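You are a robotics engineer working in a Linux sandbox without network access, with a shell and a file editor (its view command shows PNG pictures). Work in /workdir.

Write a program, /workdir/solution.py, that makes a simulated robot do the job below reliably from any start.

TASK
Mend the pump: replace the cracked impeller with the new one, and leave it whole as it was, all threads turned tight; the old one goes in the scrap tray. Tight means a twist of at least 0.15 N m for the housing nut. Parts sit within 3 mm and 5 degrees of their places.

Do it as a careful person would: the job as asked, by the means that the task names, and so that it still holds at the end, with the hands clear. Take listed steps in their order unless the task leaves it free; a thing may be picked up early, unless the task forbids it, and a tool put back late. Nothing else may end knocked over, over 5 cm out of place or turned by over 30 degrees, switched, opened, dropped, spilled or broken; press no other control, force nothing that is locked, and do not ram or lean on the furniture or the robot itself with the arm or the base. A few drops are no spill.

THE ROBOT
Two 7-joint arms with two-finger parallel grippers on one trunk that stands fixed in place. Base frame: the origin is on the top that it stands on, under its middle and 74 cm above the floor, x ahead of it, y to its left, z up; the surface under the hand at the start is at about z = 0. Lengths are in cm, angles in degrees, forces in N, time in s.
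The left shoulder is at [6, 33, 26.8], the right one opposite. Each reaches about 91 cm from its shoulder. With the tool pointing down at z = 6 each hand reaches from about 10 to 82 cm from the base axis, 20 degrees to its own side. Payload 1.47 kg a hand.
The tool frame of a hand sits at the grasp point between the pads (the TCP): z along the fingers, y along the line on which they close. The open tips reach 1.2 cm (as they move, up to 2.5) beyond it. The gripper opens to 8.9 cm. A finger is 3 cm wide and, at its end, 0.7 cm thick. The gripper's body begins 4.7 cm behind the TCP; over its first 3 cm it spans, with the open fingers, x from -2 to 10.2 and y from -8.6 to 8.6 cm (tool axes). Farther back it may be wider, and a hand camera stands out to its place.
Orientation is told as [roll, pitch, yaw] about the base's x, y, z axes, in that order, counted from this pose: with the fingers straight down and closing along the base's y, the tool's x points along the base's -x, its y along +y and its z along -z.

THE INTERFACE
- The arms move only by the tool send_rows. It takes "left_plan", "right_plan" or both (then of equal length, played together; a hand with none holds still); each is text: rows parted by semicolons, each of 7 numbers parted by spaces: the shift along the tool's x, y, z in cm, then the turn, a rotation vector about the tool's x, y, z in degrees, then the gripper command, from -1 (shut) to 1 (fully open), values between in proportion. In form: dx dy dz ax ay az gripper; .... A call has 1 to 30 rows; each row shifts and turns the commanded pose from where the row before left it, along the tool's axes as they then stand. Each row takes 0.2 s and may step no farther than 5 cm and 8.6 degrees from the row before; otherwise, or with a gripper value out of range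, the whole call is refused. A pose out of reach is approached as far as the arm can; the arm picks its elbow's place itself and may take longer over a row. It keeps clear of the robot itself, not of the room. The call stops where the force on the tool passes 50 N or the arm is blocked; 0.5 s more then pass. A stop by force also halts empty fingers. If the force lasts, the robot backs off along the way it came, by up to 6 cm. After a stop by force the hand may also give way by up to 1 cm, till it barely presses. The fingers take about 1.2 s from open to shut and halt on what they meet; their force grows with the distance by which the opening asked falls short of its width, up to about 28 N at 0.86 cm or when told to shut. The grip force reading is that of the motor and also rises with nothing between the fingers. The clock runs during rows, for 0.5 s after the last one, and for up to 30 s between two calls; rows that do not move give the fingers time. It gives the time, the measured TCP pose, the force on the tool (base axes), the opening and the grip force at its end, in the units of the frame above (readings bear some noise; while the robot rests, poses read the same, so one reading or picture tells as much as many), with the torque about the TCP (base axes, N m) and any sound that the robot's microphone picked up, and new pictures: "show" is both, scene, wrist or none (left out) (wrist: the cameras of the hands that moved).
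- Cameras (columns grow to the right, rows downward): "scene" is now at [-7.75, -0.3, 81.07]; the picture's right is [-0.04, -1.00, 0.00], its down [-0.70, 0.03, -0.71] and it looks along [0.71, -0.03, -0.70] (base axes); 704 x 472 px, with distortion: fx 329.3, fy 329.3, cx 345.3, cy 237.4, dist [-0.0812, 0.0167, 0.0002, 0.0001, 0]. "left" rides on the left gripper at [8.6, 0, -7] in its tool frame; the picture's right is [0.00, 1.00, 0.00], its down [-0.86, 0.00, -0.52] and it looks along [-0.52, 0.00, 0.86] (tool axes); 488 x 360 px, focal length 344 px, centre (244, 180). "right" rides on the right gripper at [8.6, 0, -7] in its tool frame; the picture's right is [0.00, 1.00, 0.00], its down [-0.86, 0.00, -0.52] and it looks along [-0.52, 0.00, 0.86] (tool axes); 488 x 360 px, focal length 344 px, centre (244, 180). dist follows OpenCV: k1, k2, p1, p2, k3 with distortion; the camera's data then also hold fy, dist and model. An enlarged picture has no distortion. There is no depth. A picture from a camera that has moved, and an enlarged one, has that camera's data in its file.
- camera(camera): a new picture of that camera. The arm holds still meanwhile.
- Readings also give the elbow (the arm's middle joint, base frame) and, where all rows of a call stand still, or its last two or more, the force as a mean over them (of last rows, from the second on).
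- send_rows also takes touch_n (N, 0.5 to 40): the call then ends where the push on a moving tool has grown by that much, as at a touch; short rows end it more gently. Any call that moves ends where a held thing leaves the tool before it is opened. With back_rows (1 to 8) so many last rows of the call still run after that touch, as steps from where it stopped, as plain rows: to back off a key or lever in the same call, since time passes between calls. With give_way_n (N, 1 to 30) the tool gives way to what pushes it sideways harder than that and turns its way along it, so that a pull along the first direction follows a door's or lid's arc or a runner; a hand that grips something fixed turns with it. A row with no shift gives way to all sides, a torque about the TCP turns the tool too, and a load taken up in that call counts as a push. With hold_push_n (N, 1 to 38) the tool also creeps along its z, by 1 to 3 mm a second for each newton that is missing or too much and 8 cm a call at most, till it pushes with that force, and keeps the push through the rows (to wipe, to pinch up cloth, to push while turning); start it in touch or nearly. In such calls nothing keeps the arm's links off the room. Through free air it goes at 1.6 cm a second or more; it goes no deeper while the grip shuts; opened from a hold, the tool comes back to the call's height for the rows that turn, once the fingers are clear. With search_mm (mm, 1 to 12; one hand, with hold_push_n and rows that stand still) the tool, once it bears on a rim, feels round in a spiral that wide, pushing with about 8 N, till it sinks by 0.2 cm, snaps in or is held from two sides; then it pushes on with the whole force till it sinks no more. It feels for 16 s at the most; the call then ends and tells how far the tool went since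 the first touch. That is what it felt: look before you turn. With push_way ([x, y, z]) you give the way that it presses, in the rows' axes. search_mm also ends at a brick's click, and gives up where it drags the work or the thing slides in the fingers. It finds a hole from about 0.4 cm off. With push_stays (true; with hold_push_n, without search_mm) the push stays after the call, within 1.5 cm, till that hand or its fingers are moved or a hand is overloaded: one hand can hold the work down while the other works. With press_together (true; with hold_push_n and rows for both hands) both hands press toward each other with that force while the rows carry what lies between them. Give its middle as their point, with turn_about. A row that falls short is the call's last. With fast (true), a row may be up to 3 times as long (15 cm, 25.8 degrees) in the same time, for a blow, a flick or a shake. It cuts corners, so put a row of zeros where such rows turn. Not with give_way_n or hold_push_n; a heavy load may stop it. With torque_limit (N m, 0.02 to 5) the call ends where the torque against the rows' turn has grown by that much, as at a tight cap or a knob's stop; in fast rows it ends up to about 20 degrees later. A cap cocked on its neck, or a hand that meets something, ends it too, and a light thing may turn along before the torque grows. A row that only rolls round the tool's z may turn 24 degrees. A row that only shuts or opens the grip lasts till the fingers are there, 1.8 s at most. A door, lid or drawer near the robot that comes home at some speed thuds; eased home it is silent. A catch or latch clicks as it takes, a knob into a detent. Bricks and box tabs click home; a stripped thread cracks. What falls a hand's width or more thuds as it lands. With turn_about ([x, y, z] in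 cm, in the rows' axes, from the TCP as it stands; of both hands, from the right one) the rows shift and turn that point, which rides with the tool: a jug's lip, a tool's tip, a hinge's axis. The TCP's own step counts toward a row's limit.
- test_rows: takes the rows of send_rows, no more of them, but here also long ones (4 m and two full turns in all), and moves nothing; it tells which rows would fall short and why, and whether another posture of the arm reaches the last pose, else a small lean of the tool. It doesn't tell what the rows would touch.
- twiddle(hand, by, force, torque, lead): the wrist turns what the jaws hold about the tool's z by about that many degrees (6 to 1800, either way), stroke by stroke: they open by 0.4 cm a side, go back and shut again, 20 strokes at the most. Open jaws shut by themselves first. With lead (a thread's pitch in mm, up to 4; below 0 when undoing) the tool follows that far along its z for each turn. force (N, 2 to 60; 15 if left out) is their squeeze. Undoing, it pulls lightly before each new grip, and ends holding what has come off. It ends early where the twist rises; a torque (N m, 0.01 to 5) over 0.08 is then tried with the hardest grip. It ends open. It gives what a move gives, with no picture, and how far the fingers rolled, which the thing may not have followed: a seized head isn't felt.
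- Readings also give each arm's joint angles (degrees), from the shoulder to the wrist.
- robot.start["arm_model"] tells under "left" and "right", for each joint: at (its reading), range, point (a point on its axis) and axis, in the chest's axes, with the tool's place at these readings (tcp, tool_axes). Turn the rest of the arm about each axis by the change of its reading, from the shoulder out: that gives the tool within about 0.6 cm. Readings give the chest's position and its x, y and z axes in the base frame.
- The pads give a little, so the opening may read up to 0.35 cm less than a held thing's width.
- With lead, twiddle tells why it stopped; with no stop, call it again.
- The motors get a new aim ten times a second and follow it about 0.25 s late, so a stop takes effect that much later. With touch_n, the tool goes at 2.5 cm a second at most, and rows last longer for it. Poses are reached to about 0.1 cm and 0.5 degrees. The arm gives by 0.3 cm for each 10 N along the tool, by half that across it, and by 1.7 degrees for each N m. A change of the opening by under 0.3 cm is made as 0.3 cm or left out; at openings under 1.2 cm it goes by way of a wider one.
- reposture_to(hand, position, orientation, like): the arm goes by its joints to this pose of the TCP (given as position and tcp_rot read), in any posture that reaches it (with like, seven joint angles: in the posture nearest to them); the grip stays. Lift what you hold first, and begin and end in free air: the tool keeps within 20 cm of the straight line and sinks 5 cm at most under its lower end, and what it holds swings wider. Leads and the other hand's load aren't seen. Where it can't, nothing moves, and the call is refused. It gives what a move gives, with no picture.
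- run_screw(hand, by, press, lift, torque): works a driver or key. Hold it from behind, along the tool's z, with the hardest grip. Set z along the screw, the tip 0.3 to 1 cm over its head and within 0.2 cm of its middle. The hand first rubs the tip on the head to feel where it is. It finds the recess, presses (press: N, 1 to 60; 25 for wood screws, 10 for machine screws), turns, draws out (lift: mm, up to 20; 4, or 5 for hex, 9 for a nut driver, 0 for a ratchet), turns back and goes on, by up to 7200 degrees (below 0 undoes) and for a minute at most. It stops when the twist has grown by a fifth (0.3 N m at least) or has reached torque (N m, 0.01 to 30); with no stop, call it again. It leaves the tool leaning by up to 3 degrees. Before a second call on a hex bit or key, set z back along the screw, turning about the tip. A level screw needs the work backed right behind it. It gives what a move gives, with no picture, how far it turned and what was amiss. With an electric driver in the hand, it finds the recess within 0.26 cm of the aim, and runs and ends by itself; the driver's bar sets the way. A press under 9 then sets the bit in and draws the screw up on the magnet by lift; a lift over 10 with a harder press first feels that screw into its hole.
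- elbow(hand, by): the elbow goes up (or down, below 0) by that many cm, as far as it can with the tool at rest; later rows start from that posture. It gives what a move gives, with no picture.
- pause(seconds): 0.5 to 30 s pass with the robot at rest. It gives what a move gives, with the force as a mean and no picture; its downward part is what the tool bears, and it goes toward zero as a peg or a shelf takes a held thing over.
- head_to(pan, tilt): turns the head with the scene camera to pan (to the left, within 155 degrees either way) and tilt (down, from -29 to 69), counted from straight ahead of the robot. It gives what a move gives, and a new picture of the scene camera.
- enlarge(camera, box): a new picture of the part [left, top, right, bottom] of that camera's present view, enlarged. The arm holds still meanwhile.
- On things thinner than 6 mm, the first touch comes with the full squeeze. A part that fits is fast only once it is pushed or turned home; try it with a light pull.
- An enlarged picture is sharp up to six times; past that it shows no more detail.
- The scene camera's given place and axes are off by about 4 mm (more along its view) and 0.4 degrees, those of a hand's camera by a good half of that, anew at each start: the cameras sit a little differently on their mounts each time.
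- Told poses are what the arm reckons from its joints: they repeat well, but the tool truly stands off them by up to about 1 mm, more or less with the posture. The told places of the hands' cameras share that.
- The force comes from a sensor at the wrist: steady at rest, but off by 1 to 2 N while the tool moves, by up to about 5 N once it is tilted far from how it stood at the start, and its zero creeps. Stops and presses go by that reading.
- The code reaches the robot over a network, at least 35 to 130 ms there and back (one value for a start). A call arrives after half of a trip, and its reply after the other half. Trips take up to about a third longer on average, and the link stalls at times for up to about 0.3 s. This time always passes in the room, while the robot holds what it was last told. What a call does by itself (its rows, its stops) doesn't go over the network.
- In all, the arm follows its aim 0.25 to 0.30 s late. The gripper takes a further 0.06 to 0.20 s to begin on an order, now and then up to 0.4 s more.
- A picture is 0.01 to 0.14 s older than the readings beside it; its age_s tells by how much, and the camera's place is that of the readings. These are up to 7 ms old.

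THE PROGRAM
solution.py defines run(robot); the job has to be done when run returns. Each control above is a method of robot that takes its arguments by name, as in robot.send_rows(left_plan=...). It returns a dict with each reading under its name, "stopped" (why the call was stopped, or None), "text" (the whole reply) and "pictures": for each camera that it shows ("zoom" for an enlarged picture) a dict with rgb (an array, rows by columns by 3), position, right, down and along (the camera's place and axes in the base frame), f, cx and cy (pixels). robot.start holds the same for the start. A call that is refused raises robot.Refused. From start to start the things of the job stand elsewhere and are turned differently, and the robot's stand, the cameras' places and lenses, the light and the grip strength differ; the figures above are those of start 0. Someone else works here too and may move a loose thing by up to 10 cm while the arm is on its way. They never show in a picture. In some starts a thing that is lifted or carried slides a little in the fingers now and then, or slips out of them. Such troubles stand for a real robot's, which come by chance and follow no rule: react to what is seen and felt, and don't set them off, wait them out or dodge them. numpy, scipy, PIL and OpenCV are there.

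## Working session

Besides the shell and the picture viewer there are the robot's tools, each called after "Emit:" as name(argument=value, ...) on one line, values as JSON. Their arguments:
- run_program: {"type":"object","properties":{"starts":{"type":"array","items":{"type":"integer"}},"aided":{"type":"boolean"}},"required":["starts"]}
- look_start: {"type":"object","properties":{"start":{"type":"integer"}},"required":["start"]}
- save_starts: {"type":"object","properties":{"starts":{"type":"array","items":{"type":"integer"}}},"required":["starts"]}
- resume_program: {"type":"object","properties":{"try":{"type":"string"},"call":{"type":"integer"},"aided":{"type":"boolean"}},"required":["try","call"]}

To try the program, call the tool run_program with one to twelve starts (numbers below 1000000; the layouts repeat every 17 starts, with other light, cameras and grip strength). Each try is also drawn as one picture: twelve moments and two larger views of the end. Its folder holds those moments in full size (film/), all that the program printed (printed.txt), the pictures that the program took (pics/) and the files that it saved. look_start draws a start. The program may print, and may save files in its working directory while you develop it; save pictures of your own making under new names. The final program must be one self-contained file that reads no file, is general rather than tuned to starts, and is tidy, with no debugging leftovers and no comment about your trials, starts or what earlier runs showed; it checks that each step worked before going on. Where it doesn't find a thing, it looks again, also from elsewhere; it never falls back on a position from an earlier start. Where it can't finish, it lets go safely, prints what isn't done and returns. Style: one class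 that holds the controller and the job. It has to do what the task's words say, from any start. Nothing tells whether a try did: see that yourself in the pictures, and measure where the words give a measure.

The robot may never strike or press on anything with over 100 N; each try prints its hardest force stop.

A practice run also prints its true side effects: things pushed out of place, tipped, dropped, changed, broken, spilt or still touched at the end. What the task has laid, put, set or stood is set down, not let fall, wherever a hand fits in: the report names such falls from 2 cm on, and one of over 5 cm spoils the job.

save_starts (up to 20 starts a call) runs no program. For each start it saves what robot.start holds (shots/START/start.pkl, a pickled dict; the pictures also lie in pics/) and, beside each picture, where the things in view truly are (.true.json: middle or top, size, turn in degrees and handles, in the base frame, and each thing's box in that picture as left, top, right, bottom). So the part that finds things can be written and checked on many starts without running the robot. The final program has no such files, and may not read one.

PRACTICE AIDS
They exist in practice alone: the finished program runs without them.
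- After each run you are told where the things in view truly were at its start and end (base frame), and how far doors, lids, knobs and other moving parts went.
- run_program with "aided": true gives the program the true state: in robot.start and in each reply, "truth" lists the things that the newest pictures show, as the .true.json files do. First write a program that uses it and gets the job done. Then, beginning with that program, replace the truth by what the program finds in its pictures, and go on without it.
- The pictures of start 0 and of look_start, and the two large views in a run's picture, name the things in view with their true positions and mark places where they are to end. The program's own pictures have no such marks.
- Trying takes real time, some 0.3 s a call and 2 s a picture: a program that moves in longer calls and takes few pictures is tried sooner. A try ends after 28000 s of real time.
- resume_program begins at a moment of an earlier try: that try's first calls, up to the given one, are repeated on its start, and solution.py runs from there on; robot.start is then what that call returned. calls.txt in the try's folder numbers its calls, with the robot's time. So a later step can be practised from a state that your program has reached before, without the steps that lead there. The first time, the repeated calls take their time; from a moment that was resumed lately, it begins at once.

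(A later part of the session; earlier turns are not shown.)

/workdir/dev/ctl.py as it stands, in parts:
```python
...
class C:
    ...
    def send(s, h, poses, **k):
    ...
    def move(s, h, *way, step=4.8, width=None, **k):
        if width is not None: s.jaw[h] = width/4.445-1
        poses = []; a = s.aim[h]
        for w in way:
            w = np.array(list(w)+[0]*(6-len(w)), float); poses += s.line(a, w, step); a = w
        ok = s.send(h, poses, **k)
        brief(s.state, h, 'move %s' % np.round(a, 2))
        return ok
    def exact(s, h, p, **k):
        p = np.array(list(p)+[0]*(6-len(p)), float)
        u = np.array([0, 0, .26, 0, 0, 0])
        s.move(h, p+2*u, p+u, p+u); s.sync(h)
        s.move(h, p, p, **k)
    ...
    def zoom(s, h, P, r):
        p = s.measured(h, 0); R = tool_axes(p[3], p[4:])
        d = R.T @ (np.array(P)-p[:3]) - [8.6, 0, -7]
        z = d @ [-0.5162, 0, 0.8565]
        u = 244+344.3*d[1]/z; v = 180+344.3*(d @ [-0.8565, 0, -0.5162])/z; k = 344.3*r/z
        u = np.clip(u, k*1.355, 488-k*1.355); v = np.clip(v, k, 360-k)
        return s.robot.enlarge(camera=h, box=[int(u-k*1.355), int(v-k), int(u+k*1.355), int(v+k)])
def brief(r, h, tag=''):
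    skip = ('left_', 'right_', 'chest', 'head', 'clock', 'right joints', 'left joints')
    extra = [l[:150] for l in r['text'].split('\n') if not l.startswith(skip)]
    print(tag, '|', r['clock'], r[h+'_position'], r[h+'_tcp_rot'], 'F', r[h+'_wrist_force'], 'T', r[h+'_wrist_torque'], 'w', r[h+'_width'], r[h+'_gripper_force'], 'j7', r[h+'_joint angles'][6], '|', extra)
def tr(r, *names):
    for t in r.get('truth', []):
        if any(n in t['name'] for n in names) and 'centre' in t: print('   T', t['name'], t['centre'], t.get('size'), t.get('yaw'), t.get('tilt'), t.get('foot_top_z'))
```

View /tmp/a.png

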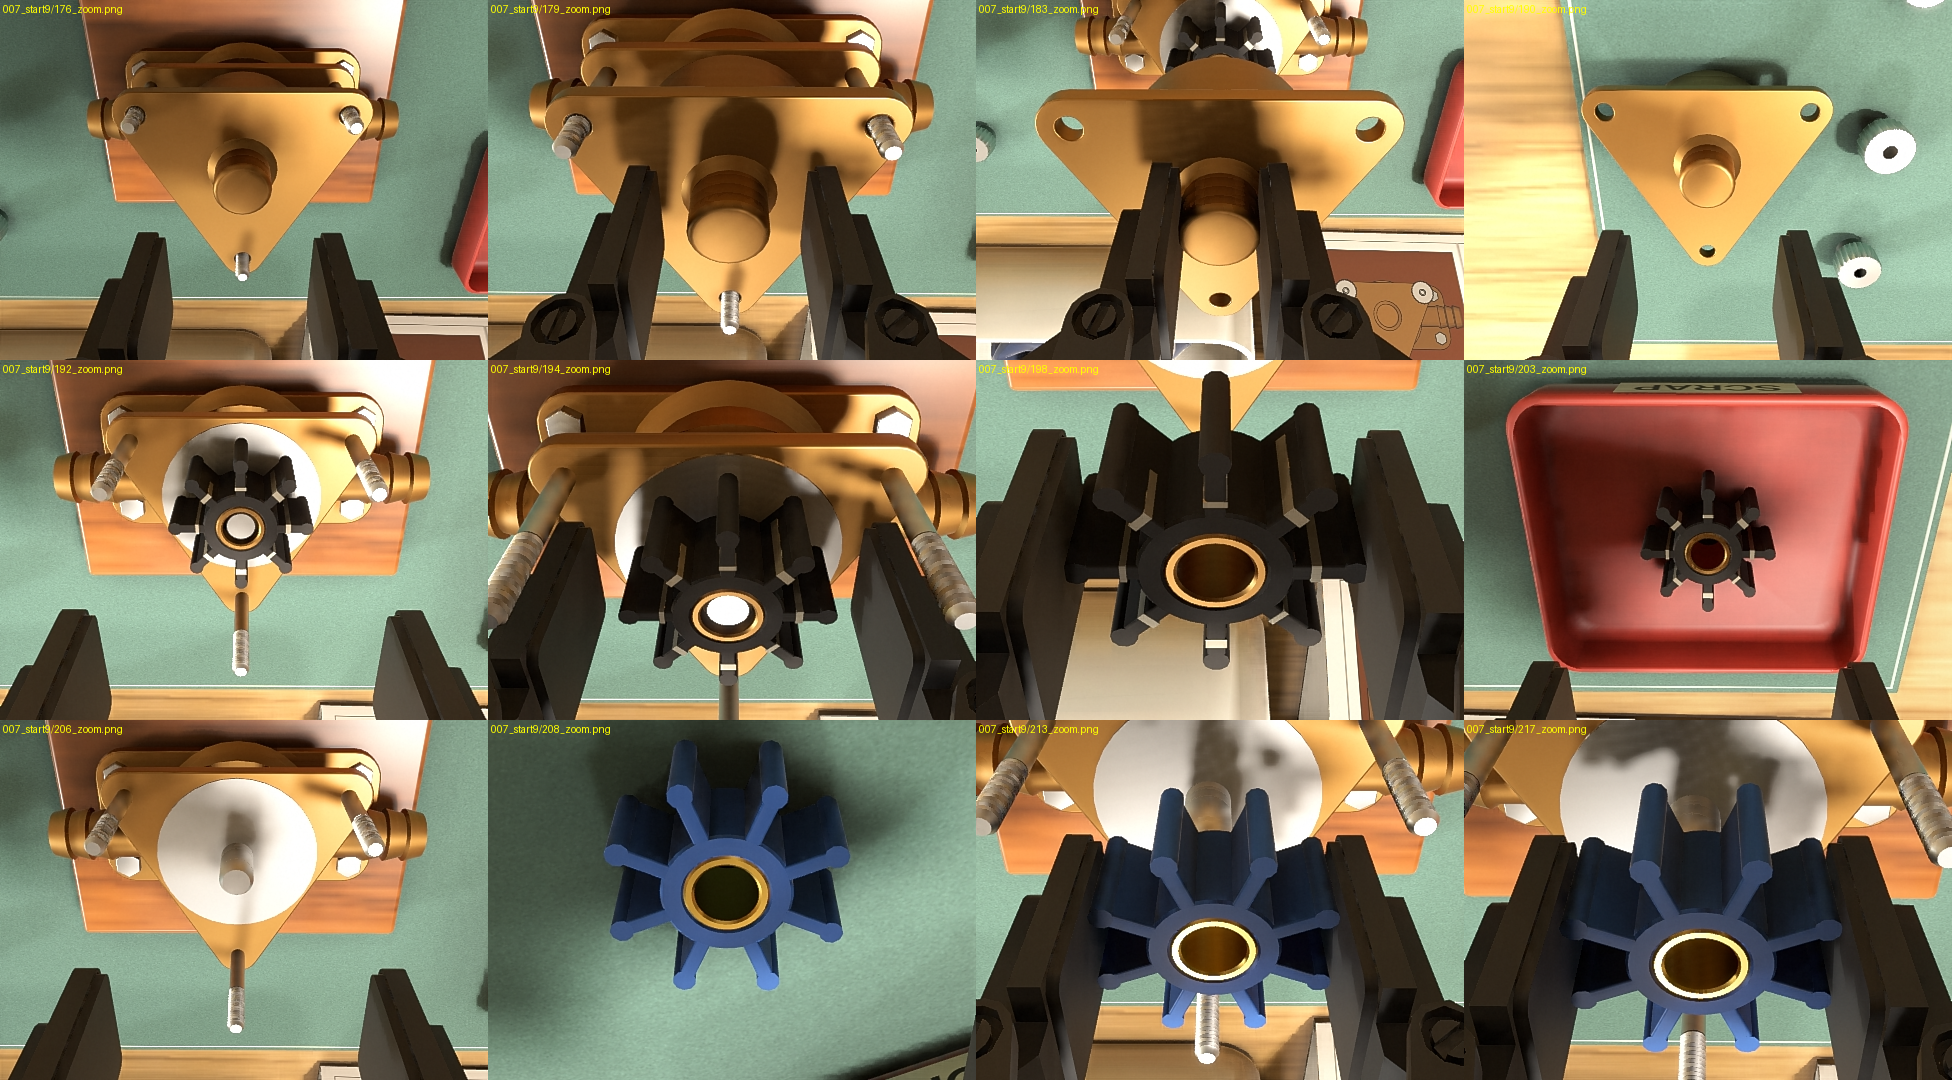

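```bash
cd /workdir; cat > dev/vis.py <<'EOF'
import numpy as np, cv2, json
from PIL import Image
def load(path):
    c = json.load(open(path.replace('.png', '.json')))
    for k in ('position', 'right', 'down', 'along'): c[k] = np.array(c[k], float)
    c['rgb'] = np.array(Image.open(path).convert('RGB'))
    return c
def project(c, P):
    d = np.asarray(P, float) - c['position']
    z = d @ c['along']
    return np.stack([c['cx'] + c['f']*(d @ c['right'])/z, c['cy'] + c['f']*(d @ c['down'])/z], -1)
def rectify(c, centre, half, res):
    a = np.arange(-half, half+res/2, res)
    X, Y = np.meshgrid(centre[0]-a, centre[1]-a, indexing='ij')
    uv = project(c, np.stack([X, Y, np.full_like(X, centre[2])], -1)).astype(np.float32)
    return cv2.remap(c['rgb'], uv[..., 0]-.5, uv[..., 1]-.5, cv2.INTER_CUBIC)
EOF
cat > /tmp/m.py <<'EOF'
import sys; sys.path.insert(0, '/workdir/dev')
from vis import *
L = [('003_start9/pics/017', (31, -5, 12.5), 6.25), ('007_start9/pics/190', (33, -30, 4.0), 6.25), ('007_start9/pics/206', (31, -5, 7.5), 6.25),
     ('007_start9/pics/208', (26, 14.8, 3.1), 3.125), ('007_start9/pics/206', (31, -5, 9.5), 1.5625), ('007_start9/pics/213', (31, -5, 12.5), 3.125)]
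out = []
for f, c, h in L:
    m = rectify(load('/workdir/runs/%s_zoom.png' % f), c, h, h/300)[:600, :600].copy()
    for i in range(-6, 7):
        p = int(round(300+i*300/h))
        for j in range(-6, 7):
            q = int(round(300+j*300/h))
            cv2.drawMarker(m, (p, q), (255, 0, 255), cv2.MARKER_CROSS, 7)
    out.append(m)
Image.fromarray(np.vstack([np.hstack(out[:3]), np.hstack(out[3:])])).save('/tmp/a.png')
EOF
python3 /tmp/m.py; cat runs/007_start9/pics/213_zoom.json
cat > dev/e6.py <<'EOF'
def run(robot):
    c = C(robot, {'right': 0}); h = 'right'
    P = [31, -5]
    for dx, dy in [(0, 0), (.06, 0), (-.06, 0), (0, .06), (0, -.06)]:
        c.exact(h, [P[0]+dx, P[1]+dy, 12.7, 0])
        c.move(h, [P[0]+dx, P[1]+dy, 11.5, 0], step=.15, touch_n=8)
        c.zoom(h, [*P, 10.5], 3)
    for dx, dy in [(0.15, 0.1), (-0.2, 0.2)]:
        c.exact(h, [P[0]+dx, P[1]+dy, 12.6, 0])
        c.send(h, [c.aim[h]]*10, hold_push_n=8, search_mm=4)
        print(c.state['text'][-500:])
        brief(c.state, h)
        tr(c.zoom(h, [*P, 9.7], 3.5), 'imp')
        c.move(h, c.aim[h]+[0, 0, 3, 0, 0, 0], step=.4)
EOF
cat dev/ctl.py dev/e6.py > solution.py
```

```text
{"position": [22.38, -5.03, 19.87], "right": [-0.0014, 1.0, 0.0053], "down": [0.8544, -0.0015, 0.5195], "along": [0.5196, 0.0052, -0.8544], "f": 576.5, "cx": 244.0, "cy": 58.6, "age_s": 0.03}
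```

View /tmp/a.png

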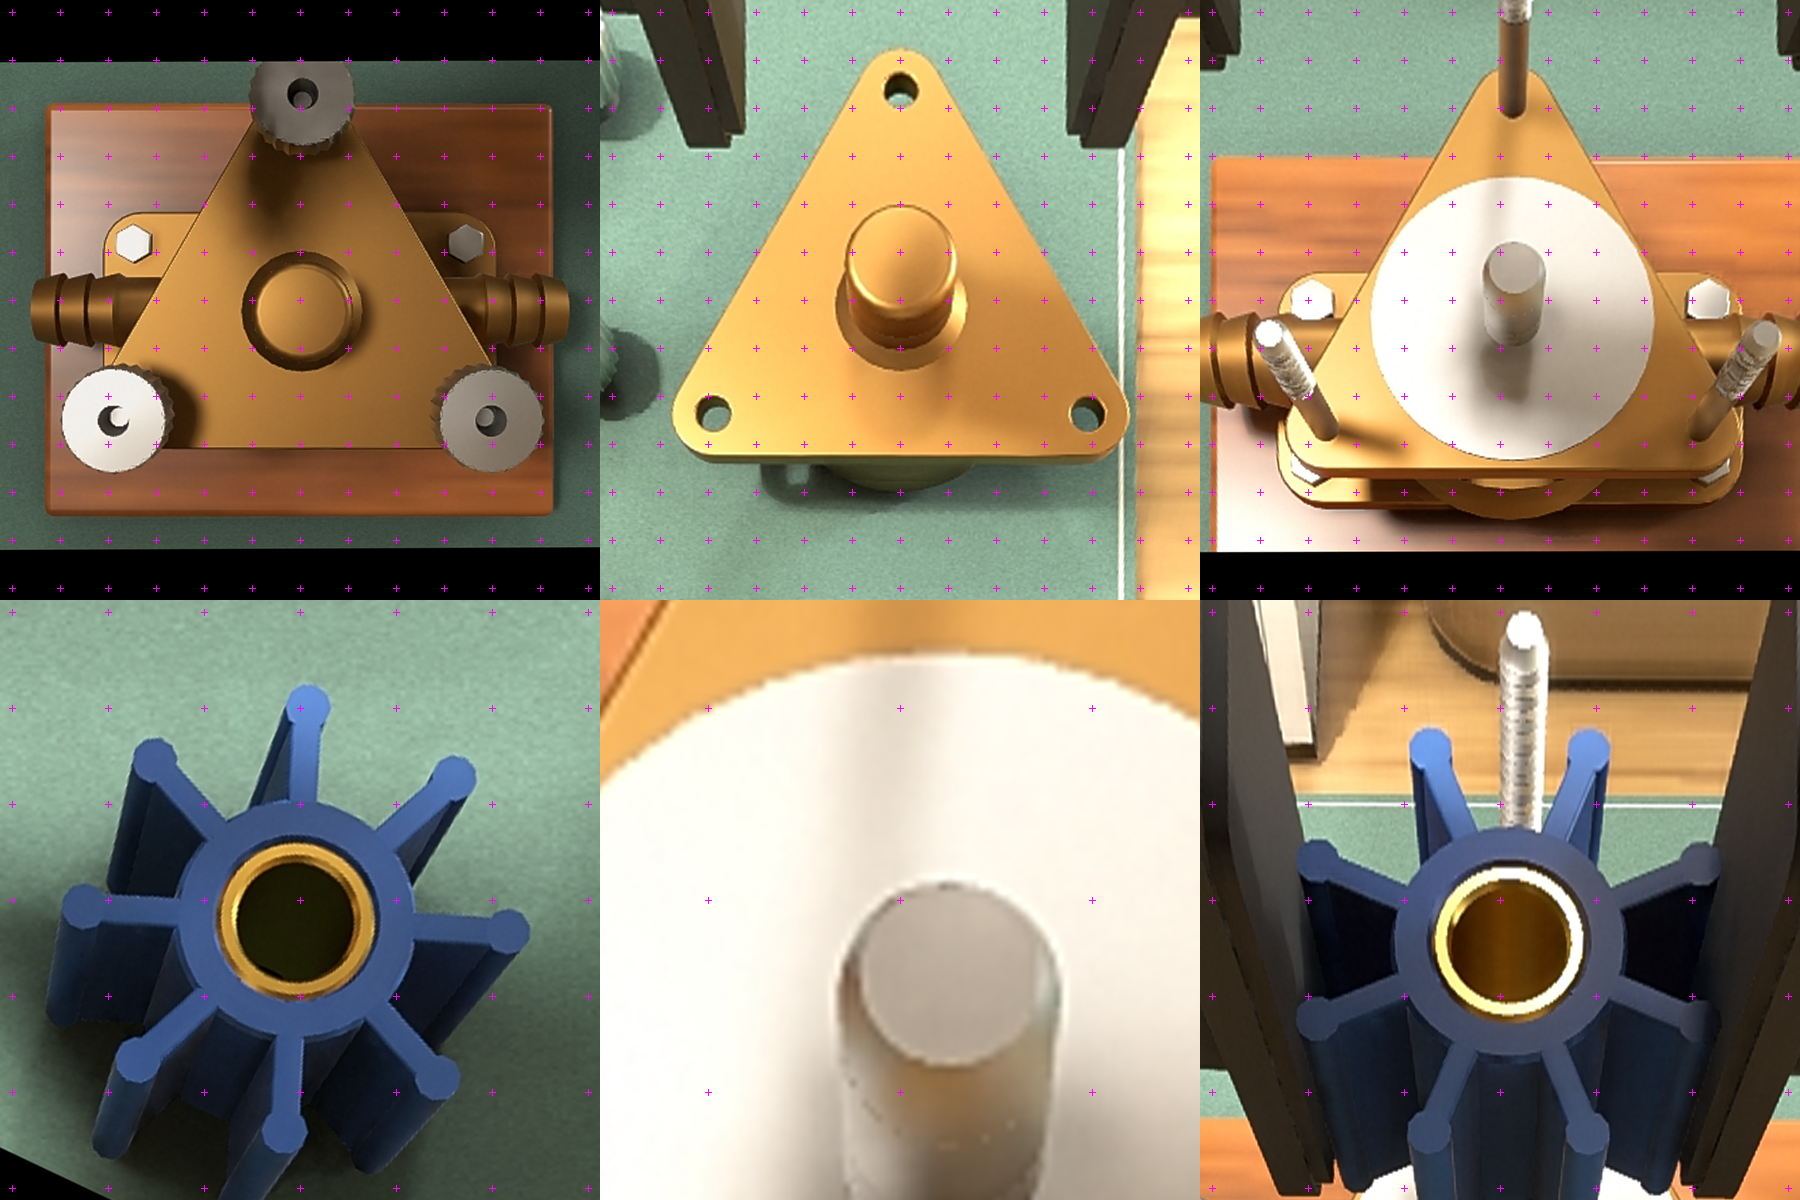

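Emit:
resume_program(try="007_start9", call=182, aided=true)

```text
start 9: the program ran to its end; ended at 551 s after 30 calls; force stops 0; side effects: seapump impeller is still touched; picture: runs/008_start9/film.png
truly, at the start (base frame, cm): impeller middle [26.0, 14.8, 2.0], turned 132.0 degrees; pump housing middle [32.2, -5.0, 9.9], turned -90.0 degrees; housing nut middle [35.6, -5.0, 11.5], turned -90.0 degrees; housing nut middle [28.7, -1.0, 11.5], turned -90.0 degrees; housing nut middle [28.7, -9.0, 11.5], turned -90.0 degrees; scrap tray top [39.0, 16.5, 1.3], turned -90.0 degrees; water pump leaflet middle [60.0, 21.0, 13.3], turned -92.0 degrees; scrap tray middle [39.0, 16.5, 2.3], turned -90.0 degrees; water pump body middle [31.0, -5.0, 6.4], turned -90.0 degrees; water pump kit board middle [33.0, -5.0, 0.5], turned -90.0 degrees; striped t-shirt middle [61.8, -18.0, 3.9], its own corners (two of the hem, then the upper outer ends) [[69.9, -18.5, 0.6], [62.3, -20.3, 0.5], [60.2, -8.2, 0.5], [67.9, -25.3, 0.7]], the middle of its top edge [52.8, -12.7, 0.5], 17% lying open; white washing basket middle [62.7, -17.0, 4.5], turned -90.0 degrees
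truly, at the end (base frame, cm): impeller middle [30.6, -5.3, 13.1], turned 157.0 degrees; pump housing middle [34.2, -30.0, 3.3], turned -90.0 degrees; housing nut middle [40.0, -22.1, 1.9], turned -83.0 degrees; housing nut middle [33.1, -22.0, 1.9], turned -77.0 degrees; housing nut middle [26.0, -22.0, 1.9], turned -93.0 degrees; cracked impeller middle [39.1, 16.5, 2.4], turned -90.0 degrees; scrap tray top [39.0, 16.5, 1.3], turned -90.0 degrees; water pump body middle [30.5, -5.5, 6.4], turned -90.0 degrees; water pump kit board middle [33.0, -5.0, 0.5], turned -90.0 degrees; scrap tray middle [39.0, 16.5, 2.3], turned -90.0 degrees; striped t-shirt middle [61.8, -18.0, 3.9], its own corners (two of the hem, then the upper outer ends) [[69.9, -18.5, 0.6], [62.3, -20.3, 0.5], [60.2, -8.2, 0.5], [67.9, -25.3, 0.7]], the middle of its top edge [52.8, -12.7, 0.5], 17% lying open; white washing basket middle [62.7, -17.0, 4.5], turned -90.0 degrees; water pump leaflet middle [60.0, 21.0, 13.3], turned -92.0 degrees
12.9 [31.24, -4.94, 12.62] [0.2, 0.3, 0.0] F [-0.2, 0.0, 0.0] T [-0.01, -0.03, 0.0] w 4.72 27.7 j7 -135.4 | []
gripper_force: 27.5
right_joint angles: [31.3, -8.9, 17.4, 146.8, 3.3, 41.3, -133.1]
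right_elbow: [5.49, -31.4, 56.5]
right joints allow a turn about the tool's z of: [350.0, -40.0]
the right tool went since the first touch: [-0.51, -0.26, -0.62]
chest position: [0.01, 0.0, 26.8]
chest axes: [[1.0, 0.0, 0.0], [0.0, 1.0, 0.0], [0.0, 0.0, 1.0]]
head pan, tilt: [-1.1, 61.8]
stopped in row 10 (right hand): it sank and bears again, or is held from two sides; the commanded pose is now the measured one
 | 527.5 [30.72, -5.17, 11.54] [0.1, -0.7, -0.9] F [0.2, 0.0, 1.0] T [-0.01, -0.07, 0.03] w 4.72 27.5 j7 -133.1 | ['the right tool went since the first touch: [-0.51, -0.26, -0.62]', 'stopped in row 10 (right hand): it sank and bears again, or is held from two sides; the commanded pose is now the measured one']
   T impeller [30.7, -5.2, 10.0] [5.0, 5.0, 2.2] 157.0 1 [8.8, 11.1]
move [30.72 -5.17 14.54 -0.9   0.09 -0.7 ] | 530.1 [30.74, -5.17, 14.64] [0.1, -0.6, -0.9] F [0.1, 0.0, -0.1] T [-0.01, 0.01, 0.0] w 4.72 27.4 j7 -134.1 | []
move [30.8  -4.8  12.86  0.    0.    0.  ] | 531.4 [30.84, -4.78, 12.86] [0.2, 0.4, 0.1] F [0.2, 0.2, -0.2] T [-0.02, 0.02, 0.0] w 4.72 27.6 j7 -135.0 | []
move [30.8 -4.8 12.6  0.   0.   0. ] | 532.5 [30.72, -4.8, 12.65] [-0.4, -0.1, 0.1] F [-0.2, 0.2, -0.1] T [-0.02, -0.02, 0.0] w 4.72 27.6 j7 -133.9 | []
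ipper_force: 28.1
right_joint angles: [31.8, -9.4, 16.4, 147.4, 4.6, 41.1, -135.3]
right_elbow: [5.38, -31.71, 56.49]
right joints allow a turn about the tool's z of: [350.0, -40.0]
the right tool went since the first touch: [-0.08, -0.59, -0.61]
chest position: [0.01, 0.0, 26.8]
chest axes: [[1.0, 0.0, 0.0], [0.0, 1.0, 0.0], [0.0, 0.0, 1.0]]
head pan, tilt: [-1.1, 61.8]
stopped in row 10 (right hand): it sank and bears again, or is held from two sides; the commanded pose is now the measured one
 | 548.5 [30.68, -5.4, 11.54] [0.8, -0.2, -0.2] F [-0.6, -0.1, 1.1] T [0.03, 0.0, -0.03] w 4.72 28.1 j7 -135.3 | ['the right tool went since the first touch: [-0.08, -0.59, -0.61]', 'stopped in row 10 (right hand): it sank and bears again, or is held from two sides; the commanded pose is now the measured one']
   T impeller [30.7, -5.4, 10.0] [5.0, 5.0, 2.2] 157.0 1 [8.8, 11.1]
move [30.68 -5.4  14.54 -0.2   0.8  -0.2 ] | 551.0 [30.63, -5.3, 14.62] [0.7, -0.2, -0.1] F [0.1, 0.1, -0.3] T [-0.02, 0.01, 0.0] w 4.72 27.4 j7 -135.8 | []
```

```bash
cd /workdir; cat runs/008*/printed.txt | sed 's/  */ /g; s/ 0\. 0\. *\]/]/' | grep -v "^move.*F \[-\?0\.[0-9], -\?0\.[0-9], -\?0\.[0-9]\].*| \[\]" | cut -c1-330
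```

```text
move [31. -5. 11.5 0.] | 491.9 [30.96, -5.0, 12.19] [-0.3, -0.1, 0.0] F [-0.4, -0.7, 1.2] T [0.0, 0.02, 0.0] w 4.72 27.4 j7 -134.2 | ["stopped in row 7 (right hand): the force on the tool changed by as much as was asked; the commanded pose now lies on the row's line, as far along as t"]
move [31.06 -5. 11.5 0.] | 496.5 [31.07, -5.01, 12.17] [-0.3, 0.4, 0.0] F [-0.2, -0.2, 1.0] T [0.0, 0.0, 0.0] w 4.72 27.5 j7 -134.8 | ["stopped in row 7 (right hand): the force on the tool changed by as much as was asked; the commanded pose now lies on the row's line, as far along as t"]
move [30.94 -5. 11.5 0.] | 501.0 [30.97, -4.96, 12.18] [0.1, -0.1, 0.0] F [-0.3, -0.3, 0.3] T [0.01, -0.01, 0.0] w 4.72 27.1 j7 -134.7 | ["stopped in row 7 (right hand): the force on the tool changed by as much as was asked; the commanded pose now lies on the row's line, as far along as t"]
move [31. -4.94 11.5 0.] | 505.6 [31.01, -4.86, 12.19] [0.1, -0.1, 0.0] F [-0.2, 0.0, 0.7] T [-0.02, -0.01, 0.01] w 4.72 27.0 j7 -134.6 | ["stopped in row 7 (right hand): the force on the tool changed by as much as was asked; the commanded pose now lies on the row's line, as far along as t"]
move [31. -5.06 11.5 0.] | 510.4 [31.0, -5.08, 12.2] [-0.3, -0.1, 0.0] F [-0.6, -0.6, 1.2] T [-0.02, 0.0, 0.0] w 4.72 27.4 j7 -134.3 | ["stopped in row 8 (right hand): the force on the tool changed by as much as was asked; the commanded pose now lies on the row's line, as far along as t"]
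gripper_force: 27.5
right_joint angles: [31.3, -8.9, 17.4, 146.8, 3.3, 41.3, -133.1]
right_elbow: [5.49, -31.4, 56.5]
right joints allow a turn about the tool's z of: [350.0, -40.0]
the right tool went since the first touch: [-0.51, -0.26, -0.62]
chest position: [0.01, 0.0, 26.8]
chest axes: [[1.0, 0.0, 0.0], [0.0, 1.0, 0.0], [0.0, 0.0, 1.0]]
head pan, tilt: [-1.1, 61.8]
stopped in row 10 (right hand): it sank and bears again, or is held from two sides; the commanded pose is now the measured one
 | 527.5 [30.72, -5.17, 11.54] [0.1, -0.7, -0.9] F [0.2, 0.0, 1.0] T [-0.01, -0.07, 0.03] w 4.72 27.5 j7 -133.1 | ['the right tool went since the first touch: [-0.51, -0.26, -0.62]', 'stopped in row 10 (right hand): it sank and bears again, or is held from two sides; the commanded pose is now the measured one']
 T impeller [30.7, -5.2, 10.0] [5.0, 5.0, 2.2] 157.0 1 [8.8, 11.1]
ipper_force: 28.1
right_joint angles: [31.8, -9.4, 16.4, 147.4, 4.6, 41.1, -135.3]
right_elbow: [5.38, -31.71, 56.49]
right joints allow a turn about the tool's z of: [350.0, -40.0]
the right tool went since the first touch: [-0.08, -0.59, -0.61]
chest position: [0.01, 0.0, 26.8]
chest axes: [[1.0, 0.0, 0.0], [0.0, 1.0, 0.0], [0.0, 0.0, 1.0]]
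head pan, tilt: [-1.1, 61.8]
stopped in row 10 (right hand): it sank and bears again, or is held from two sides; the commanded pose is now the measured one
 | 548.5 [30.68, -5.4, 11.54] [0.8, -0.2, -0.2] F [-0.6, -0.1, 1.1] T [0.03, 0.0, -0.03] w 4.72 28.1 j7 -135.3 | ['the right tool went since the first touch: [-0.08, -0.59, -0.61]', 'stopped in row 10 (right hand): it sank and bears again, or is held from two sides; the commanded pose is now the measured one']
 T impeller [30.7, -5.4, 10.0] [5.0, 5.0, 2.2] 157.0 1 [8.8, 11.1]
```

```bash
cd /workdir; cat > dev/e6.py <<'EOF'
def run(robot):
    c = C(robot, {'right': 0}); h = 'right'
    P = [31, -5]
    for dx, dy in [(0, 0), (0.15, 0), (0, 0.15)]:
        c.exact(h, [P[0]+dx, P[1]+dy, 12.5, 0])
        for z in np.arange(12.3, 9.3, -.2):
            c.send(h, [np.array([P[0]+dx, P[1]+dy, z, 0, 0, 0])]*3)
            s = c.state
            print('z %.1f' % z, s['right_position'], s['right_tcp_rot'], s['right_wrist_force'], s['right_wrist_torque'])
            if s['right_wrist_force'][2] > 32: break
        tr(c.zoom(h, [*P, 9.7], 3.5), 'impeller', 'body')
        for z in np.arange(z+.4, 12.9, .4):
            c.send(h, [np.array([P[0]+dx, P[1]+dy, z, 0, 0, 0])]*3)
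            s = c.state
            print('up %.1f' % z, s['right_position'], s['right_wrist_force'])
EOF
cat dev/ctl.py dev/e6.py > solution.py
```

```text
(no output)
```

Emit:
resume_program(try="007_start9", call=182, aided=true)

```text
start 9: the program ran to its end; ended at 552 s after 54 calls; force stops 0; side effects: seapump impeller is still touched; picture: runs/009_start9/film.png
truly, at the start (base frame, cm): impeller middle [26.0, 14.8, 2.0], turned 132.0 degrees; pump housing middle [32.2, -5.0, 9.9], turned -90.0 degrees; housing nut middle [35.6, -5.0, 11.5], turned -90.0 degrees; housing nut middle [28.7, -1.0, 11.5], turned -90.0 degrees; housing nut middle [28.7, -9.0, 11.5], turned -90.0 degrees; scrap tray top [39.0, 16.5, 1.3], turned -90.0 degrees; water pump leaflet middle [60.0, 21.0, 13.3], turned -92.0 degrees; scrap tray middle [39.0, 16.5, 2.3], turned -90.0 degrees; water pump body middle [31.0, -5.0, 6.4], turned -90.0 degrees; water pump kit board middle [33.0, -5.0, 0.5], turned -90.0 degrees; striped t-shirt middle [61.8, -18.0, 3.9], its own corners (two of the hem, then the upper outer ends) [[69.9, -18.5, 0.6], [62.3, -20.3, 0.5], [60.2, -8.2, 0.5], [67.9, -25.3, 0.7]], the middle of its top edge [52.8, -12.7, 0.5], 17% lying open; white washing basket middle [62.7, -17.0, 4.5], turned -90.0 degrees
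truly, at the end (base frame, cm): impeller middle [31.0, -4.9, 10.9], turned 157.0 degrees; pump housing middle [34.2, -30.0, 3.3], turned -90.0 degrees; housing nut middle [40.0, -22.1, 1.9], turned -83.0 degrees; housing nut middle [33.1, -22.0, 1.9], turned -77.0 degrees; housing nut middle [26.0, -22.0, 1.9], turned -93.0 degrees; cracked impeller middle [39.1, 16.6, 2.4], turned -90.0 degrees; scrap tray top [39.0, 16.5, 1.3], turned -90.0 degrees; water pump body middle [30.9, -5.1, 6.4], turned -90.0 degrees; water pump kit board middle [33.0, -5.0, 0.5], turned -90.0 degrees; scrap tray middle [39.0, 16.5, 2.3], turned -90.0 degrees; striped t-shirt middle [61.8, -18.0, 3.9], its own corners (two of the hem, then the upper outer ends) [[69.9, -18.5, 0.6], [62.3, -20.3, 0.5], [60.2, -8.2, 0.5], [67.9, -25.3, 0.7]], the middle of its top edge [52.8, -12.7, 0.5], 17% lying open; white washing basket middle [62.7, -17.0, 4.5], turned -90.0 degrees; water pump leaflet middle [60.0, 21.0, 13.3], turned -92.0 degrees
4.91, 12.13] [0.0, 0.0, 0.0] [-4.8, -5.1, 19.8] [-0.25, 0.16, -0.02]
z 11.1 [31.29, -4.86, 12.13] [-0.1, 0.1, -0.1] [-6.1, -5.8, 23.7] [-0.29, 0.15, -0.03]
z 10.9 [31.32, -4.83, 12.13] [0.0, -0.1, -0.1] [-5.9, -5.6, 27.1] [-0.34, 0.15, -0.03]
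z 10.7 [31.35, -4.81, 12.14] [0.0, -0.1, -0.1] [-7.4, -7.3, 31.5] [-0.39, 0.21, -0.04]
z 10.5 [31.4, -4.73, 12.14] [0.0, -0.1, -0.1] [-8.0, -8.0, 34.1] [-0.44, 0.24, -0.04]
   T impeller [31.4, -4.8, 10.6] [5.0, 5.0, 2.2] 157.0 1 [9.4, 11.7]
   T cracked impeller [39.1, 16.6, 2.4] [5.0, 5.0, 2.2] -90.0 0 [1.3, 3.5]
   T water pump body [30.9, -5.2, 6.3] [16.0, 13.0, 10.9] -90.0 0 [0.9, 11.8]
up 10.9 [31.45, -4.7, 12.14] [-3.3, -3.4, 25.4]
up 11.3 [31.46, -4.7, 12.14] [-0.4, -0.4, 16.2]
up 11.7 [31.44, -4.72, 12.15] [2.5, 2.6, 7.3]
up 12.1 [31.2, -4.98, 12.15] [1.2, 1.3, 2.8]
up 12.5 [31.13, -5.04, 12.45] [0.0, -0.2, -0.3]
move [31.   -4.85 12.76  0.    0.    0.  ] | 531.9 [30.99, -4.86, 12.72] [0.1, 0.2, 0.0] F [-0.1, 0.1, -0.4] T [-0.02, -0.02, 0.0] w 4.72 27.6 j7 -134.9 | []
move [31.   -4.85 12.5   0.    0.    0.  ] | 533.0 [30.98, -4.86, 12.46] [0.0, -0.2, 0.0] F [0.1, 0.2, -0.1] T [-0.03, 0.02, 0.0] w 4.72 27.6 j7 -134.4 | []
z 12.3 [30.98, -4.87, 12.32] [0.0, -0.2, 0.0] [0.1, 0.0, -0.1] [-0.01, 0.01, 0.0]
z 12.1 [30.99, -4.84, 12.14] [0.0, -0.3, 0.0] [-0.2, 0.2, 1.4] [-0.04, -0.05, 0.0]
z 11.9 [31.0, -4.83, 12.14] [0.0, -0.3, 0.0] [-1.5, -1.0, 5.1] [-0.07, -0.04, -0.01]
z 11.7 [31.01, -4.81, 12.13] [-0.1, -0.3, 0.0] [-3.1, -2.6, 9.5] [-0.16, 0.01, -0.03]
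z 11.5 [31.03, -4.8, 12.13] [0.0, -0.3, 0.0] [-4.6, -2.1, 13.4] [-0.18, 0.03, -0.03]
z 11.3 [31.08, -4.77, 12.14] [-0.1, -0.4, 0.0] [-5.9, -3.6, 17.7] [-0.23, 0.07, -0.04]
z 11.1 [31.11, -4.73, 12.14] [-0.1, -0.5, -0.1] [-5.2, -4.9, 21.5] [-0.29, 0.03, -0.04]
z 10.9 [31.17, -4.69, 12.12] [-0.1, -0.5, -0.1] [-6.4, -6.2, 25.7] [-0.36, 0.09, -0.05]
z 10.7 [31.21, -4.65, 12.12] [0.0, -0.7, -0.1] [-6.0, -5.9, 28.9] [-0.38, 0.07, -0.04]
z 10.5 [31.25, -4.6, 12.11] [-0.1, -0.6, -0.1] [-7.7, -7.8, 33.4] [-0.44, 0.13, -0.04]
   T impeller [31.2, -4.6, 10.6] [5.0, 5.0, 2.2] 157.0 1 [9.4, 11.7]
   T cracked impeller [39.1, 16.6, 2.4] [5.0, 5.0, 2.2] -90.0 0 [1.3, 3.5]
   T water pump body [30.9, -5.1, 6.3] [16.0, 13.0, 10.9] -90.0 0 [0.9, 11.8]
up 10.9 [31.28, -4.59, 12.12] [-4.4, -2.6, 23.8]
up 11.3 [31.28, -4.59, 12.13] [0.8, 0.7, 13.9]
up 11.7 [31.25, -4.62, 12.13] [2.8, 2.8, 7.3]
up 12.1 [31.1, -4.78, 12.15] [1.5, 0.9, 2.8]
up 12.5 [31.0, -4.84, 12.44] [0.0, 0.2, 0.0]
```

```bash
cd /workdir; cat runs/009*/printed.txt | sed 's/  */ /g; s/ 0\. 0\. *\]/]/' | grep -v "^move" | cut -c1-330 | head -40
```

```text
z 12.3 [30.95, -4.98, 12.31] [-0.3, -0.1, 0.0] [0.0, 0.0, 0.0] [0.0, 0.01, 0.0]
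z 12.1 [30.96, -4.99, 12.17] [-0.3, -0.2, 0.0] [0.2, 0.1, 2.3] [0.01, 0.02, 0.0]
z 11.9 [30.96, -4.98, 12.16] [-0.3, -0.1, 0.0] [-0.9, -1.0, 5.6] [-0.03, 0.06, 0.0]
z 11.7 [30.97, -4.97, 12.16] [-0.4, 0.0, 0.1] [-2.6, -2.5, 10.2] [-0.08, 0.12, 0.01]
z 11.5 [30.97, -4.96, 12.15] [-0.3, 0.0, 0.1] [-4.0, -2.1, 14.0] [-0.09, 0.21, 0.01]
z 11.3 [30.98, -4.94, 12.15] [-0.3, 0.0, 0.1] [-5.5, -3.7, 18.6] [-0.14, 0.28, 0.01]
z 11.1 [30.98, -4.91, 12.15] [-0.4, 0.1, 0.1] [-7.2, -5.3, 23.1] [-0.21, 0.32, 0.01]
z 10.9 [30.99, -4.88, 12.15] [-0.5, 0.0, 0.1] [-8.7, -6.9, 27.6] [-0.28, 0.36, 0.01]
z 10.7 [31.03, -4.84, 12.14] [-0.5, -0.1, 0.0] [-9.9, -8.5, 31.8] [-0.36, 0.33, -0.03]
z 10.5 [31.06, -4.81, 12.13] [-0.5, -0.3, 0.0] [-9.9, -8.3, 35.2] [-0.39, 0.26, -0.03]
 T impeller [31.0, -4.9, 10.6] [5.0, 5.0, 2.2] 157.0 1 [9.4, 11.7]
 T cracked impeller [39.1, 16.5, 2.4] [5.0, 5.0, 2.2] -90.0 0 [1.3, 3.5]
 T water pump body [30.8, -5.2, 6.3] [16.0, 13.0, 10.9] -90.0 0 [0.9, 11.8]
up 10.9 [31.08, -4.8, 12.13] [-6.5, -4.9, 25.8]
up 11.3 [31.11, -4.79, 12.14] [-3.3, -1.6, 16.6]
up 11.7 [31.1, -4.8, 12.15] [1.5, 1.3, 7.0]
up 12.1 [30.93, -5.07, 12.06] [-0.8, -0.1, 0.2]
up 12.5 [30.95, -5.05, 12.52] [-0.1, 0.0, 0.0]
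z 12.3 [31.11, -5.01, 12.23] [0.2, -0.1, 0.0] [-0.1, 0.1, 0.2] [-0.01, -0.02, 0.0]
z 12.1 [31.13, -5.01, 12.14] [0.1, -0.1, 0.0] [-0.9, -0.5, 3.1] [-0.05, -0.01, -0.01]
z 11.9 [31.15, -4.99, 12.14] [0.1, -0.1, 0.0] [-2.2, -1.9, 7.4] [-0.1, 0.04, -0.01]
z 11.7 [31.17, -4.96, 12.13] [0.0, -0.1, 0.0] [-3.8, -3.5, 12.1] [-0.17, 0.08, -0.02]
z 11.5 [31.19, -4.95, 12.13] [0.1, -0.1, 0.0] [-5.3, -3.2, 16.0] [-0.18, 0.13, -0.03]
z 11.3 [31.23, -4.91, 12.13] [0.0, 0.0, 0.0] [-4.8, -5.1, 19.8] [-0.25, 0.16, -0.02]
z 11.1 [31.29, -4.86, 12.13] [-0.1, 0.1, -0.1] [-6.1, -5.8, 23.7] [-0.29, 0.15, -0.03]
z 10.9 [31.32, -4.83, 12.13] [0.0, -0.1, -0.1] [-5.9, -5.6, 27.1] [-0.34, 0.15, -0.03]
z 10.7 [31.35, -4.81, 12.14] [0.0, -0.1, -0.1] [-7.4, -7.3, 31.5] [-0.39, 0.21, -0.04]
z 10.5 [31.4, -4.73, 12.14] [0.0, -0.1, -0.1] [-8.0, -8.0, 34.1] [-0.44, 0.24, -0.04]
 T impeller [31.4, -4.8, 10.6] [5.0, 5.0, 2.2] 157.0 1 [9.4, 11.7]
 T cracked impeller [39.1, 16.6, 2.4] [5.0, 5.0, 2.2] -90.0 0 [1.3, 3.5]
 T water pump body [30.9, -5.2, 6.3] [16.0, 13.0, 10.9] -90.0 0 [0.9, 11.8]
up 10.9 [31.45, -4.7, 12.14] [-3.3, -3.4, 25.4]
up 11.3 [31.46, -4.7, 12.14] [-0.4, -0.4, 16.2]
up 11.7 [31.44, -4.72, 12.15] [2.5, 2.6, 7.3]
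up 12.1 [31.2, -4.98, 12.15] [1.2, 1.3, 2.8]
up 12.5 [31.13, -5.04, 12.45] [0.0, -0.2, -0.3]
z 12.3 [30.98, -4.87, 12.32] [0.0, -0.2, 0.0] [0.1, 0.0, -0.1] [-0.01, 0.01, 0.0]
z 12.1 [30.99, -4.84, 12.14] [0.0, -0.3, 0.0] [-0.2, 0.2, 1.4] [-0.04, -0.05, 0.0]
z 11.9 [31.0, -4.83, 12.14] [0.0, -0.3, 0.0] [-1.5, -1.0, 5.1] [-0.07, -0.04, -0.01]
z 11.7 [31.01, -4.81, 12.13] [-0.1, -0.3, 0.0] [-3.1, -2.6, 9.5] [-0.16, 0.01, -0.03]
```

```bash
cd /workdir; awk '$2>459 && $2<466' runs/007_start9/calls.txt; cat > dev/e6.py <<'EOF'
def run(robot):
    c = C(robot, {'right': 0}); h = 'right'
    P = [31, -5]
    def st(z):
        c.send(h, [np.array([P[0], P[1], z, 0, 0, 0])]*2)
        s = c.state
        print('z %.1f' % z, s['right_position'], s['right_tcp_rot'], s['right_wrist_force'], s['right_wrist_torque'], s['right_width'], [l for l in s['text'].split('\n') if 'sound' in l or 'hear' in l])
    tr(robot.camera(camera='scene'), 'impeller', 'body')
    for z in np.arange(10.3, 13.2, .2): st(z)
    tr(robot.camera(camera='scene'), 'impeller', 'body')
    for z in np.arange(12.9, 9.2, -.2):
        st(z)
        if c.state['right_wrist_force'][2] > 32: break
    tr(robot.camera(camera='scene'), 'impeller', 'body')
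EOF
cat dev/ctl.py dev/e6.py > solution.py
```

```text
163 459.6 s send_rows
164 459.8 s enlarge
165 461.8 s send_rows
166 464.2 s send_rows
```

Emit:
resume_program(try="007_start9", call=165, aided=true)

```text
start 9: the program ran to its end; ended at 494 s after 32 calls; force stops 0; side effects: seapump worn is still touched; picture: runs/010_start9/film.png
truly, at the start (base frame, cm): impeller middle [26.0, 14.8, 2.0], turned 132.0 degrees; pump housing middle [32.2, -5.0, 9.9], turned -90.0 degrees; housing nut middle [35.6, -5.0, 11.5], turned -90.0 degrees; housing nut middle [28.7, -1.0, 11.5], turned -90.0 degrees; housing nut middle [28.7, -9.0, 11.5], turned -90.0 degrees; scrap tray top [39.0, 16.5, 1.3], turned -90.0 degrees; water pump leaflet middle [60.0, 21.0, 13.3], turned -92.0 degrees; scrap tray middle [39.0, 16.5, 2.3], turned -90.0 degrees; water pump body middle [31.0, -5.0, 6.4], turned -90.0 degrees; water pump kit board middle [33.0, -5.0, 0.5], turned -90.0 degrees; striped t-shirt middle [61.8, -18.0, 3.9], its own corners (two of the hem, then the upper outer ends) [[69.9, -18.5, 0.6], [62.3, -20.3, 0.5], [60.2, -8.2, 0.5], [67.9, -25.3, 0.7]], the middle of its top edge [52.8, -12.7, 0.5], 17% lying open; white washing basket middle [62.7, -17.0, 4.5], turned -90.0 degrees
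truly, at the end (base frame, cm): impeller middle [26.0, 14.8, 2.0], turned 132.0 degrees; pump housing middle [34.2, -30.0, 3.3], turned -90.0 degrees; housing nut middle [40.0, -22.1, 1.8], turned -83.0 degrees; housing nut middle [33.1, -22.0, 1.8], turned -77.0 degrees; housing nut middle [26.0, -22.0, 1.8], turned -93.0 degrees; cracked impeller middle [31.4, -4.7, 10.6], turned -90.0 degrees; scrap tray top [39.0, 16.5, 1.3], turned -90.0 degrees; water pump body middle [31.0, -5.2, 6.3], turned -90.0 degrees; water pump kit board middle [33.0, -5.0, 0.4], turned -90.0 degrees; scrap tray middle [39.0, 16.5, 2.3], turned -90.0 degrees; striped t-shirt middle [61.8, -18.0, 3.9], its own corners (two of the hem, then the upper outer ends) [[69.9, -18.5, 0.6], [62.3, -20.3, 0.5], [60.2, -8.2, 0.5], [67.9, -25.3, 0.7]], the middle of its top edge [52.8, -12.7, 0.5], 17% lying open; white washing basket middle [62.7, -17.0, 4.5], turned -90.0 degrees; water pump leaflet middle [60.0, 21.0, 13.3], turned -92.0 degrees
, 0.2, 0.0] [-2.6, -1.0, -18.5] [0.01, 0.0, 0.0] 4.95 []
z 11.7 [30.88, -5.15, 10.95] [-0.1, 0.2, 0.0] [-2.7, -1.1, -18.3] [-0.02, 0.05, 0.0] 4.95 []
z 11.9 [30.89, -5.16, 11.14] [-0.1, 0.2, 0.0] [-3.0, -1.3, -18.4] [0.0, 0.02, 0.0] 4.95 []
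z 12.1 [30.9, -5.15, 11.37] [-0.1, 0.2, 0.0] [-3.0, -1.0, -18.2] [0.0, 0.0, 0.0] 4.95 []
z 12.3 [31.1, -4.97, 12.39] [0.2, -0.1, -0.1] [0.8, -0.6, -0.5] [0.11, 0.1, 0.01] 4.95 []
z 12.5 [31.02, -5.01, 12.52] [0.2, -0.1, 0.0] [0.1, -0.1, -0.1] [0.02, 0.01, 0.0] 4.95 []
z 12.7 [31.03, -4.98, 12.71] [0.2, -0.1, 0.0] [0.0, -0.2, 0.2] [0.03, 0.0, 0.01] 4.95 []
z 12.9 [31.05, -4.96, 12.88] [0.2, -0.1, 0.0] [-0.2, 0.0, 0.0] [0.0, -0.03, 0.0] 4.95 []
z 13.1 [31.03, -4.99, 13.06] [0.2, -0.1, 0.0] [0.0, -0.2, 0.0] [0.03, 0.0, 0.0] 4.95 []
   T impeller [26.0, 14.8, 2.0] [5.0, 5.0, 2.2] 132.0 0 [0.9, 3.1]
   T cracked impeller [31.1, -5.0, 11.5] [5.0, 5.0, 2.2] -90.0 0 [10.4, 12.6]
   T water pump body [30.9, -5.2, 6.4] [16.0, 13.0, 10.9] -90.0 0 [0.9, 11.8]
z 12.9 [31.01, -5.0, 12.9] [0.2, -0.1, 0.0] [0.1, 0.1, -0.2] [-0.01, 0.01, 0.0] 4.95 []
z 12.7 [31.05, -4.99, 12.64] [0.2, 0.0, 0.0] [0.0, -0.2, -0.1] [0.02, 0.0, 0.0] 4.95 []
z 12.5 [31.06, -4.97, 12.47] [0.2, -0.1, 0.0] [0.0, 0.0, 0.1] [0.01, 0.0, 0.01] 4.95 []
z 12.3 [31.09, -4.99, 12.26] [0.2, -0.1, 0.0] [0.1, -0.1, -0.2] [0.02, 0.01, 0.0] 4.95 []
z 12.1 [31.07, -4.96, 12.15] [0.2, -0.1, 0.0] [-0.2, -0.1, 2.0] [-0.02, 0.0, 0.0] 4.95 []
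z 11.9 [31.08, -4.95, 12.14] [0.1, -0.1, 0.0] [-1.1, -1.0, 5.2] [-0.06, 0.02, 0.0] 4.95 []
z 11.7 [31.09, -4.94, 12.13] [0.1, 0.0, 0.0] [-2.8, -2.7, 9.9] [-0.11, 0.07, 0.0] 4.95 []
z 11.5 [31.09, -4.93, 12.13] [0.1, -0.1, -0.1] [-2.2, -4.5, 13.8] [-0.15, 0.11, 0.01] 4.95 []
z 11.3 [31.1, -4.92, 12.12] [0.2, -0.1, 0.0] [-3.9, -4.1, 17.6] [-0.16, 0.13, 0.0] 4.95 []
z 11.1 [31.11, -4.91, 12.12] [0.1, -0.1, 0.0] [-5.4, -5.5, 22.1] [-0.24, 0.17, 0.0] 4.95 []
z 10.9 [31.14, -4.88, 12.12] [0.0, -0.2, 0.0] [-6.9, -7.1, 26.8] [-0.35, 0.2, -0.02] 4.95 []
z 10.7 [31.2, -4.84, 12.06] [0.0, -0.3, -0.1] [-6.8, -7.4, 28.8] [-0.39, 0.14, -0.05] 4.95 []
z 10.5 [31.27, -4.77, 12.03] [0.1, -0.5, -0.1] [-6.2, -6.9, 31.5] [-0.39, 0.12, -0.04] 4.95 []
z 10.3 [31.35, -4.74, 11.86] [0.1, -0.5, -0.1] [-5.6, -6.9, 32.3] [-0.36, 0.11, -0.03] 4.95 []
   T impeller [26.0, 14.8, 2.0] [5.0, 5.0, 2.2] 132.0 0 [0.9, 3.1]
   T cracked impeller [31.4, -4.7, 10.6] [5.0, 5.0, 2.2] -90.0 4 [9.3, 11.9]
   T water pump body [31.0, -5.2, 6.3] [16.0, 13.0, 10.9] -90.0 0 [0.9, 11.8]
```

```bash
cd /workdir; cat runs/010*/printed.txt | sed 's/  */ /g; s/ 0\. 0\. *\]/]/' | grep -v "^move" | cut -c1-200 | head -22
```

```text
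 T impeller [26.0, 14.8, 2.0] [5.0, 5.0, 2.2] 132.0 0 [0.9, 3.1]
 T cracked impeller [31.0, -5.0, 8.6] [5.0, 5.0, 2.2] -90.0 0 [7.5, 9.7]
 T water pump body [31.0, -5.0, 6.4] [16.0, 13.0, 10.9] -90.0 0 [0.9, 11.8]
z 10.3 [30.91, -5.01, 10.15] [0.2, 0.0, 0.0] [-2.3, 0.6, -1.5] [0.02, -0.05, -0.08] 4.95 []
z 10.5 [30.91, -5.01, 10.15] [0.2, 0.0, 0.0] [-1.2, 2.5, -6.3] [0.06, -0.03, 0.03] 4.95 []
z 10.7 [30.92, -5.01, 10.15] [0.2, 0.0, 0.0] [0.8, 4.4, -11.1] [0.1, -0.04, 0.03] 4.95 []
z 10.9 [30.89, -5.09, 10.17] [0.1, 0.1, 0.0] [1.7, 4.3, -14.9] [0.1, -0.02, 0.02] 4.95 []
z 11.1 [30.85, -5.2, 10.31] [-0.1, 0.3, 0.0] [-0.5, 0.6, -17.3] [0.04, 0.02, -0.01] 4.95 []
z 11.3 [30.87, -5.17, 10.54] [-0.1, 0.2, 0.0] [-2.1, -0.7, -18.3] [-0.02, 0.04, 0.0] 4.95 []
z 11.5 [30.89, -5.16, 10.71] [-0.1, 0.2, 0.0] [-2.6, -1.0, -18.5] [0.01, 0.0, 0.0] 4.95 []
z 11.7 [30.88, -5.15, 10.95] [-0.1, 0.2, 0.0] [-2.7, -1.1, -18.3] [-0.02, 0.05, 0.0] 4.95 []
z 11.9 [30.89, -5.16, 11.14] [-0.1, 0.2, 0.0] [-3.0, -1.3, -18.4] [0.0, 0.02, 0.0] 4.95 []
z 12.1 [30.9, -5.15, 11.37] [-0.1, 0.2, 0.0] [-3.0, -1.0, -18.2] [0.0, 0.0, 0.0] 4.95 []
z 12.3 [31.1, -4.97, 12.39] [0.2, -0.1, -0.1] [0.8, -0.6, -0.5] [0.11, 0.1, 0.01] 4.95 []
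z 12.5 [31.02, -5.01, 12.52] [0.2, -0.1, 0.0] [0.1, -0.1, -0.1] [0.02, 0.01, 0.0] 4.95 []
z 12.7 [31.03, -4.98, 12.71] [0.2, -0.1, 0.0] [0.0, -0.2, 0.2] [0.03, 0.0, 0.01] 4.95 []
z 12.9 [31.05, -4.96, 12.88] [0.2, -0.1, 0.0] [-0.2, 0.0, 0.0] [0.0, -0.03, 0.0] 4.95 []
z 13.1 [31.03, -4.99, 13.06] [0.2, -0.1, 0.0] [0.0, -0.2, 0.0] [0.03, 0.0, 0.0] 4.95 []
 T impeller [26.0, 14.8, 2.0] [5.0, 5.0, 2.2] 132.0 0 [0.9, 3.1]
 T cracked impeller [31.1, -5.0, 11.5] [5.0, 5.0, 2.2] -90.0 0 [10.4, 12.6]
 T water pump body [30.9, -5.2, 6.4] [16.0, 13.0, 10.9] -90.0 0 [0.9, 11.8]
z 12.9 [31.01, -5.0, 12.9] [0.2, -0.1, 0.0] [0.1, 0.1, -0.2] [-0.01, 0.01, 0.0] 4.95 []
```

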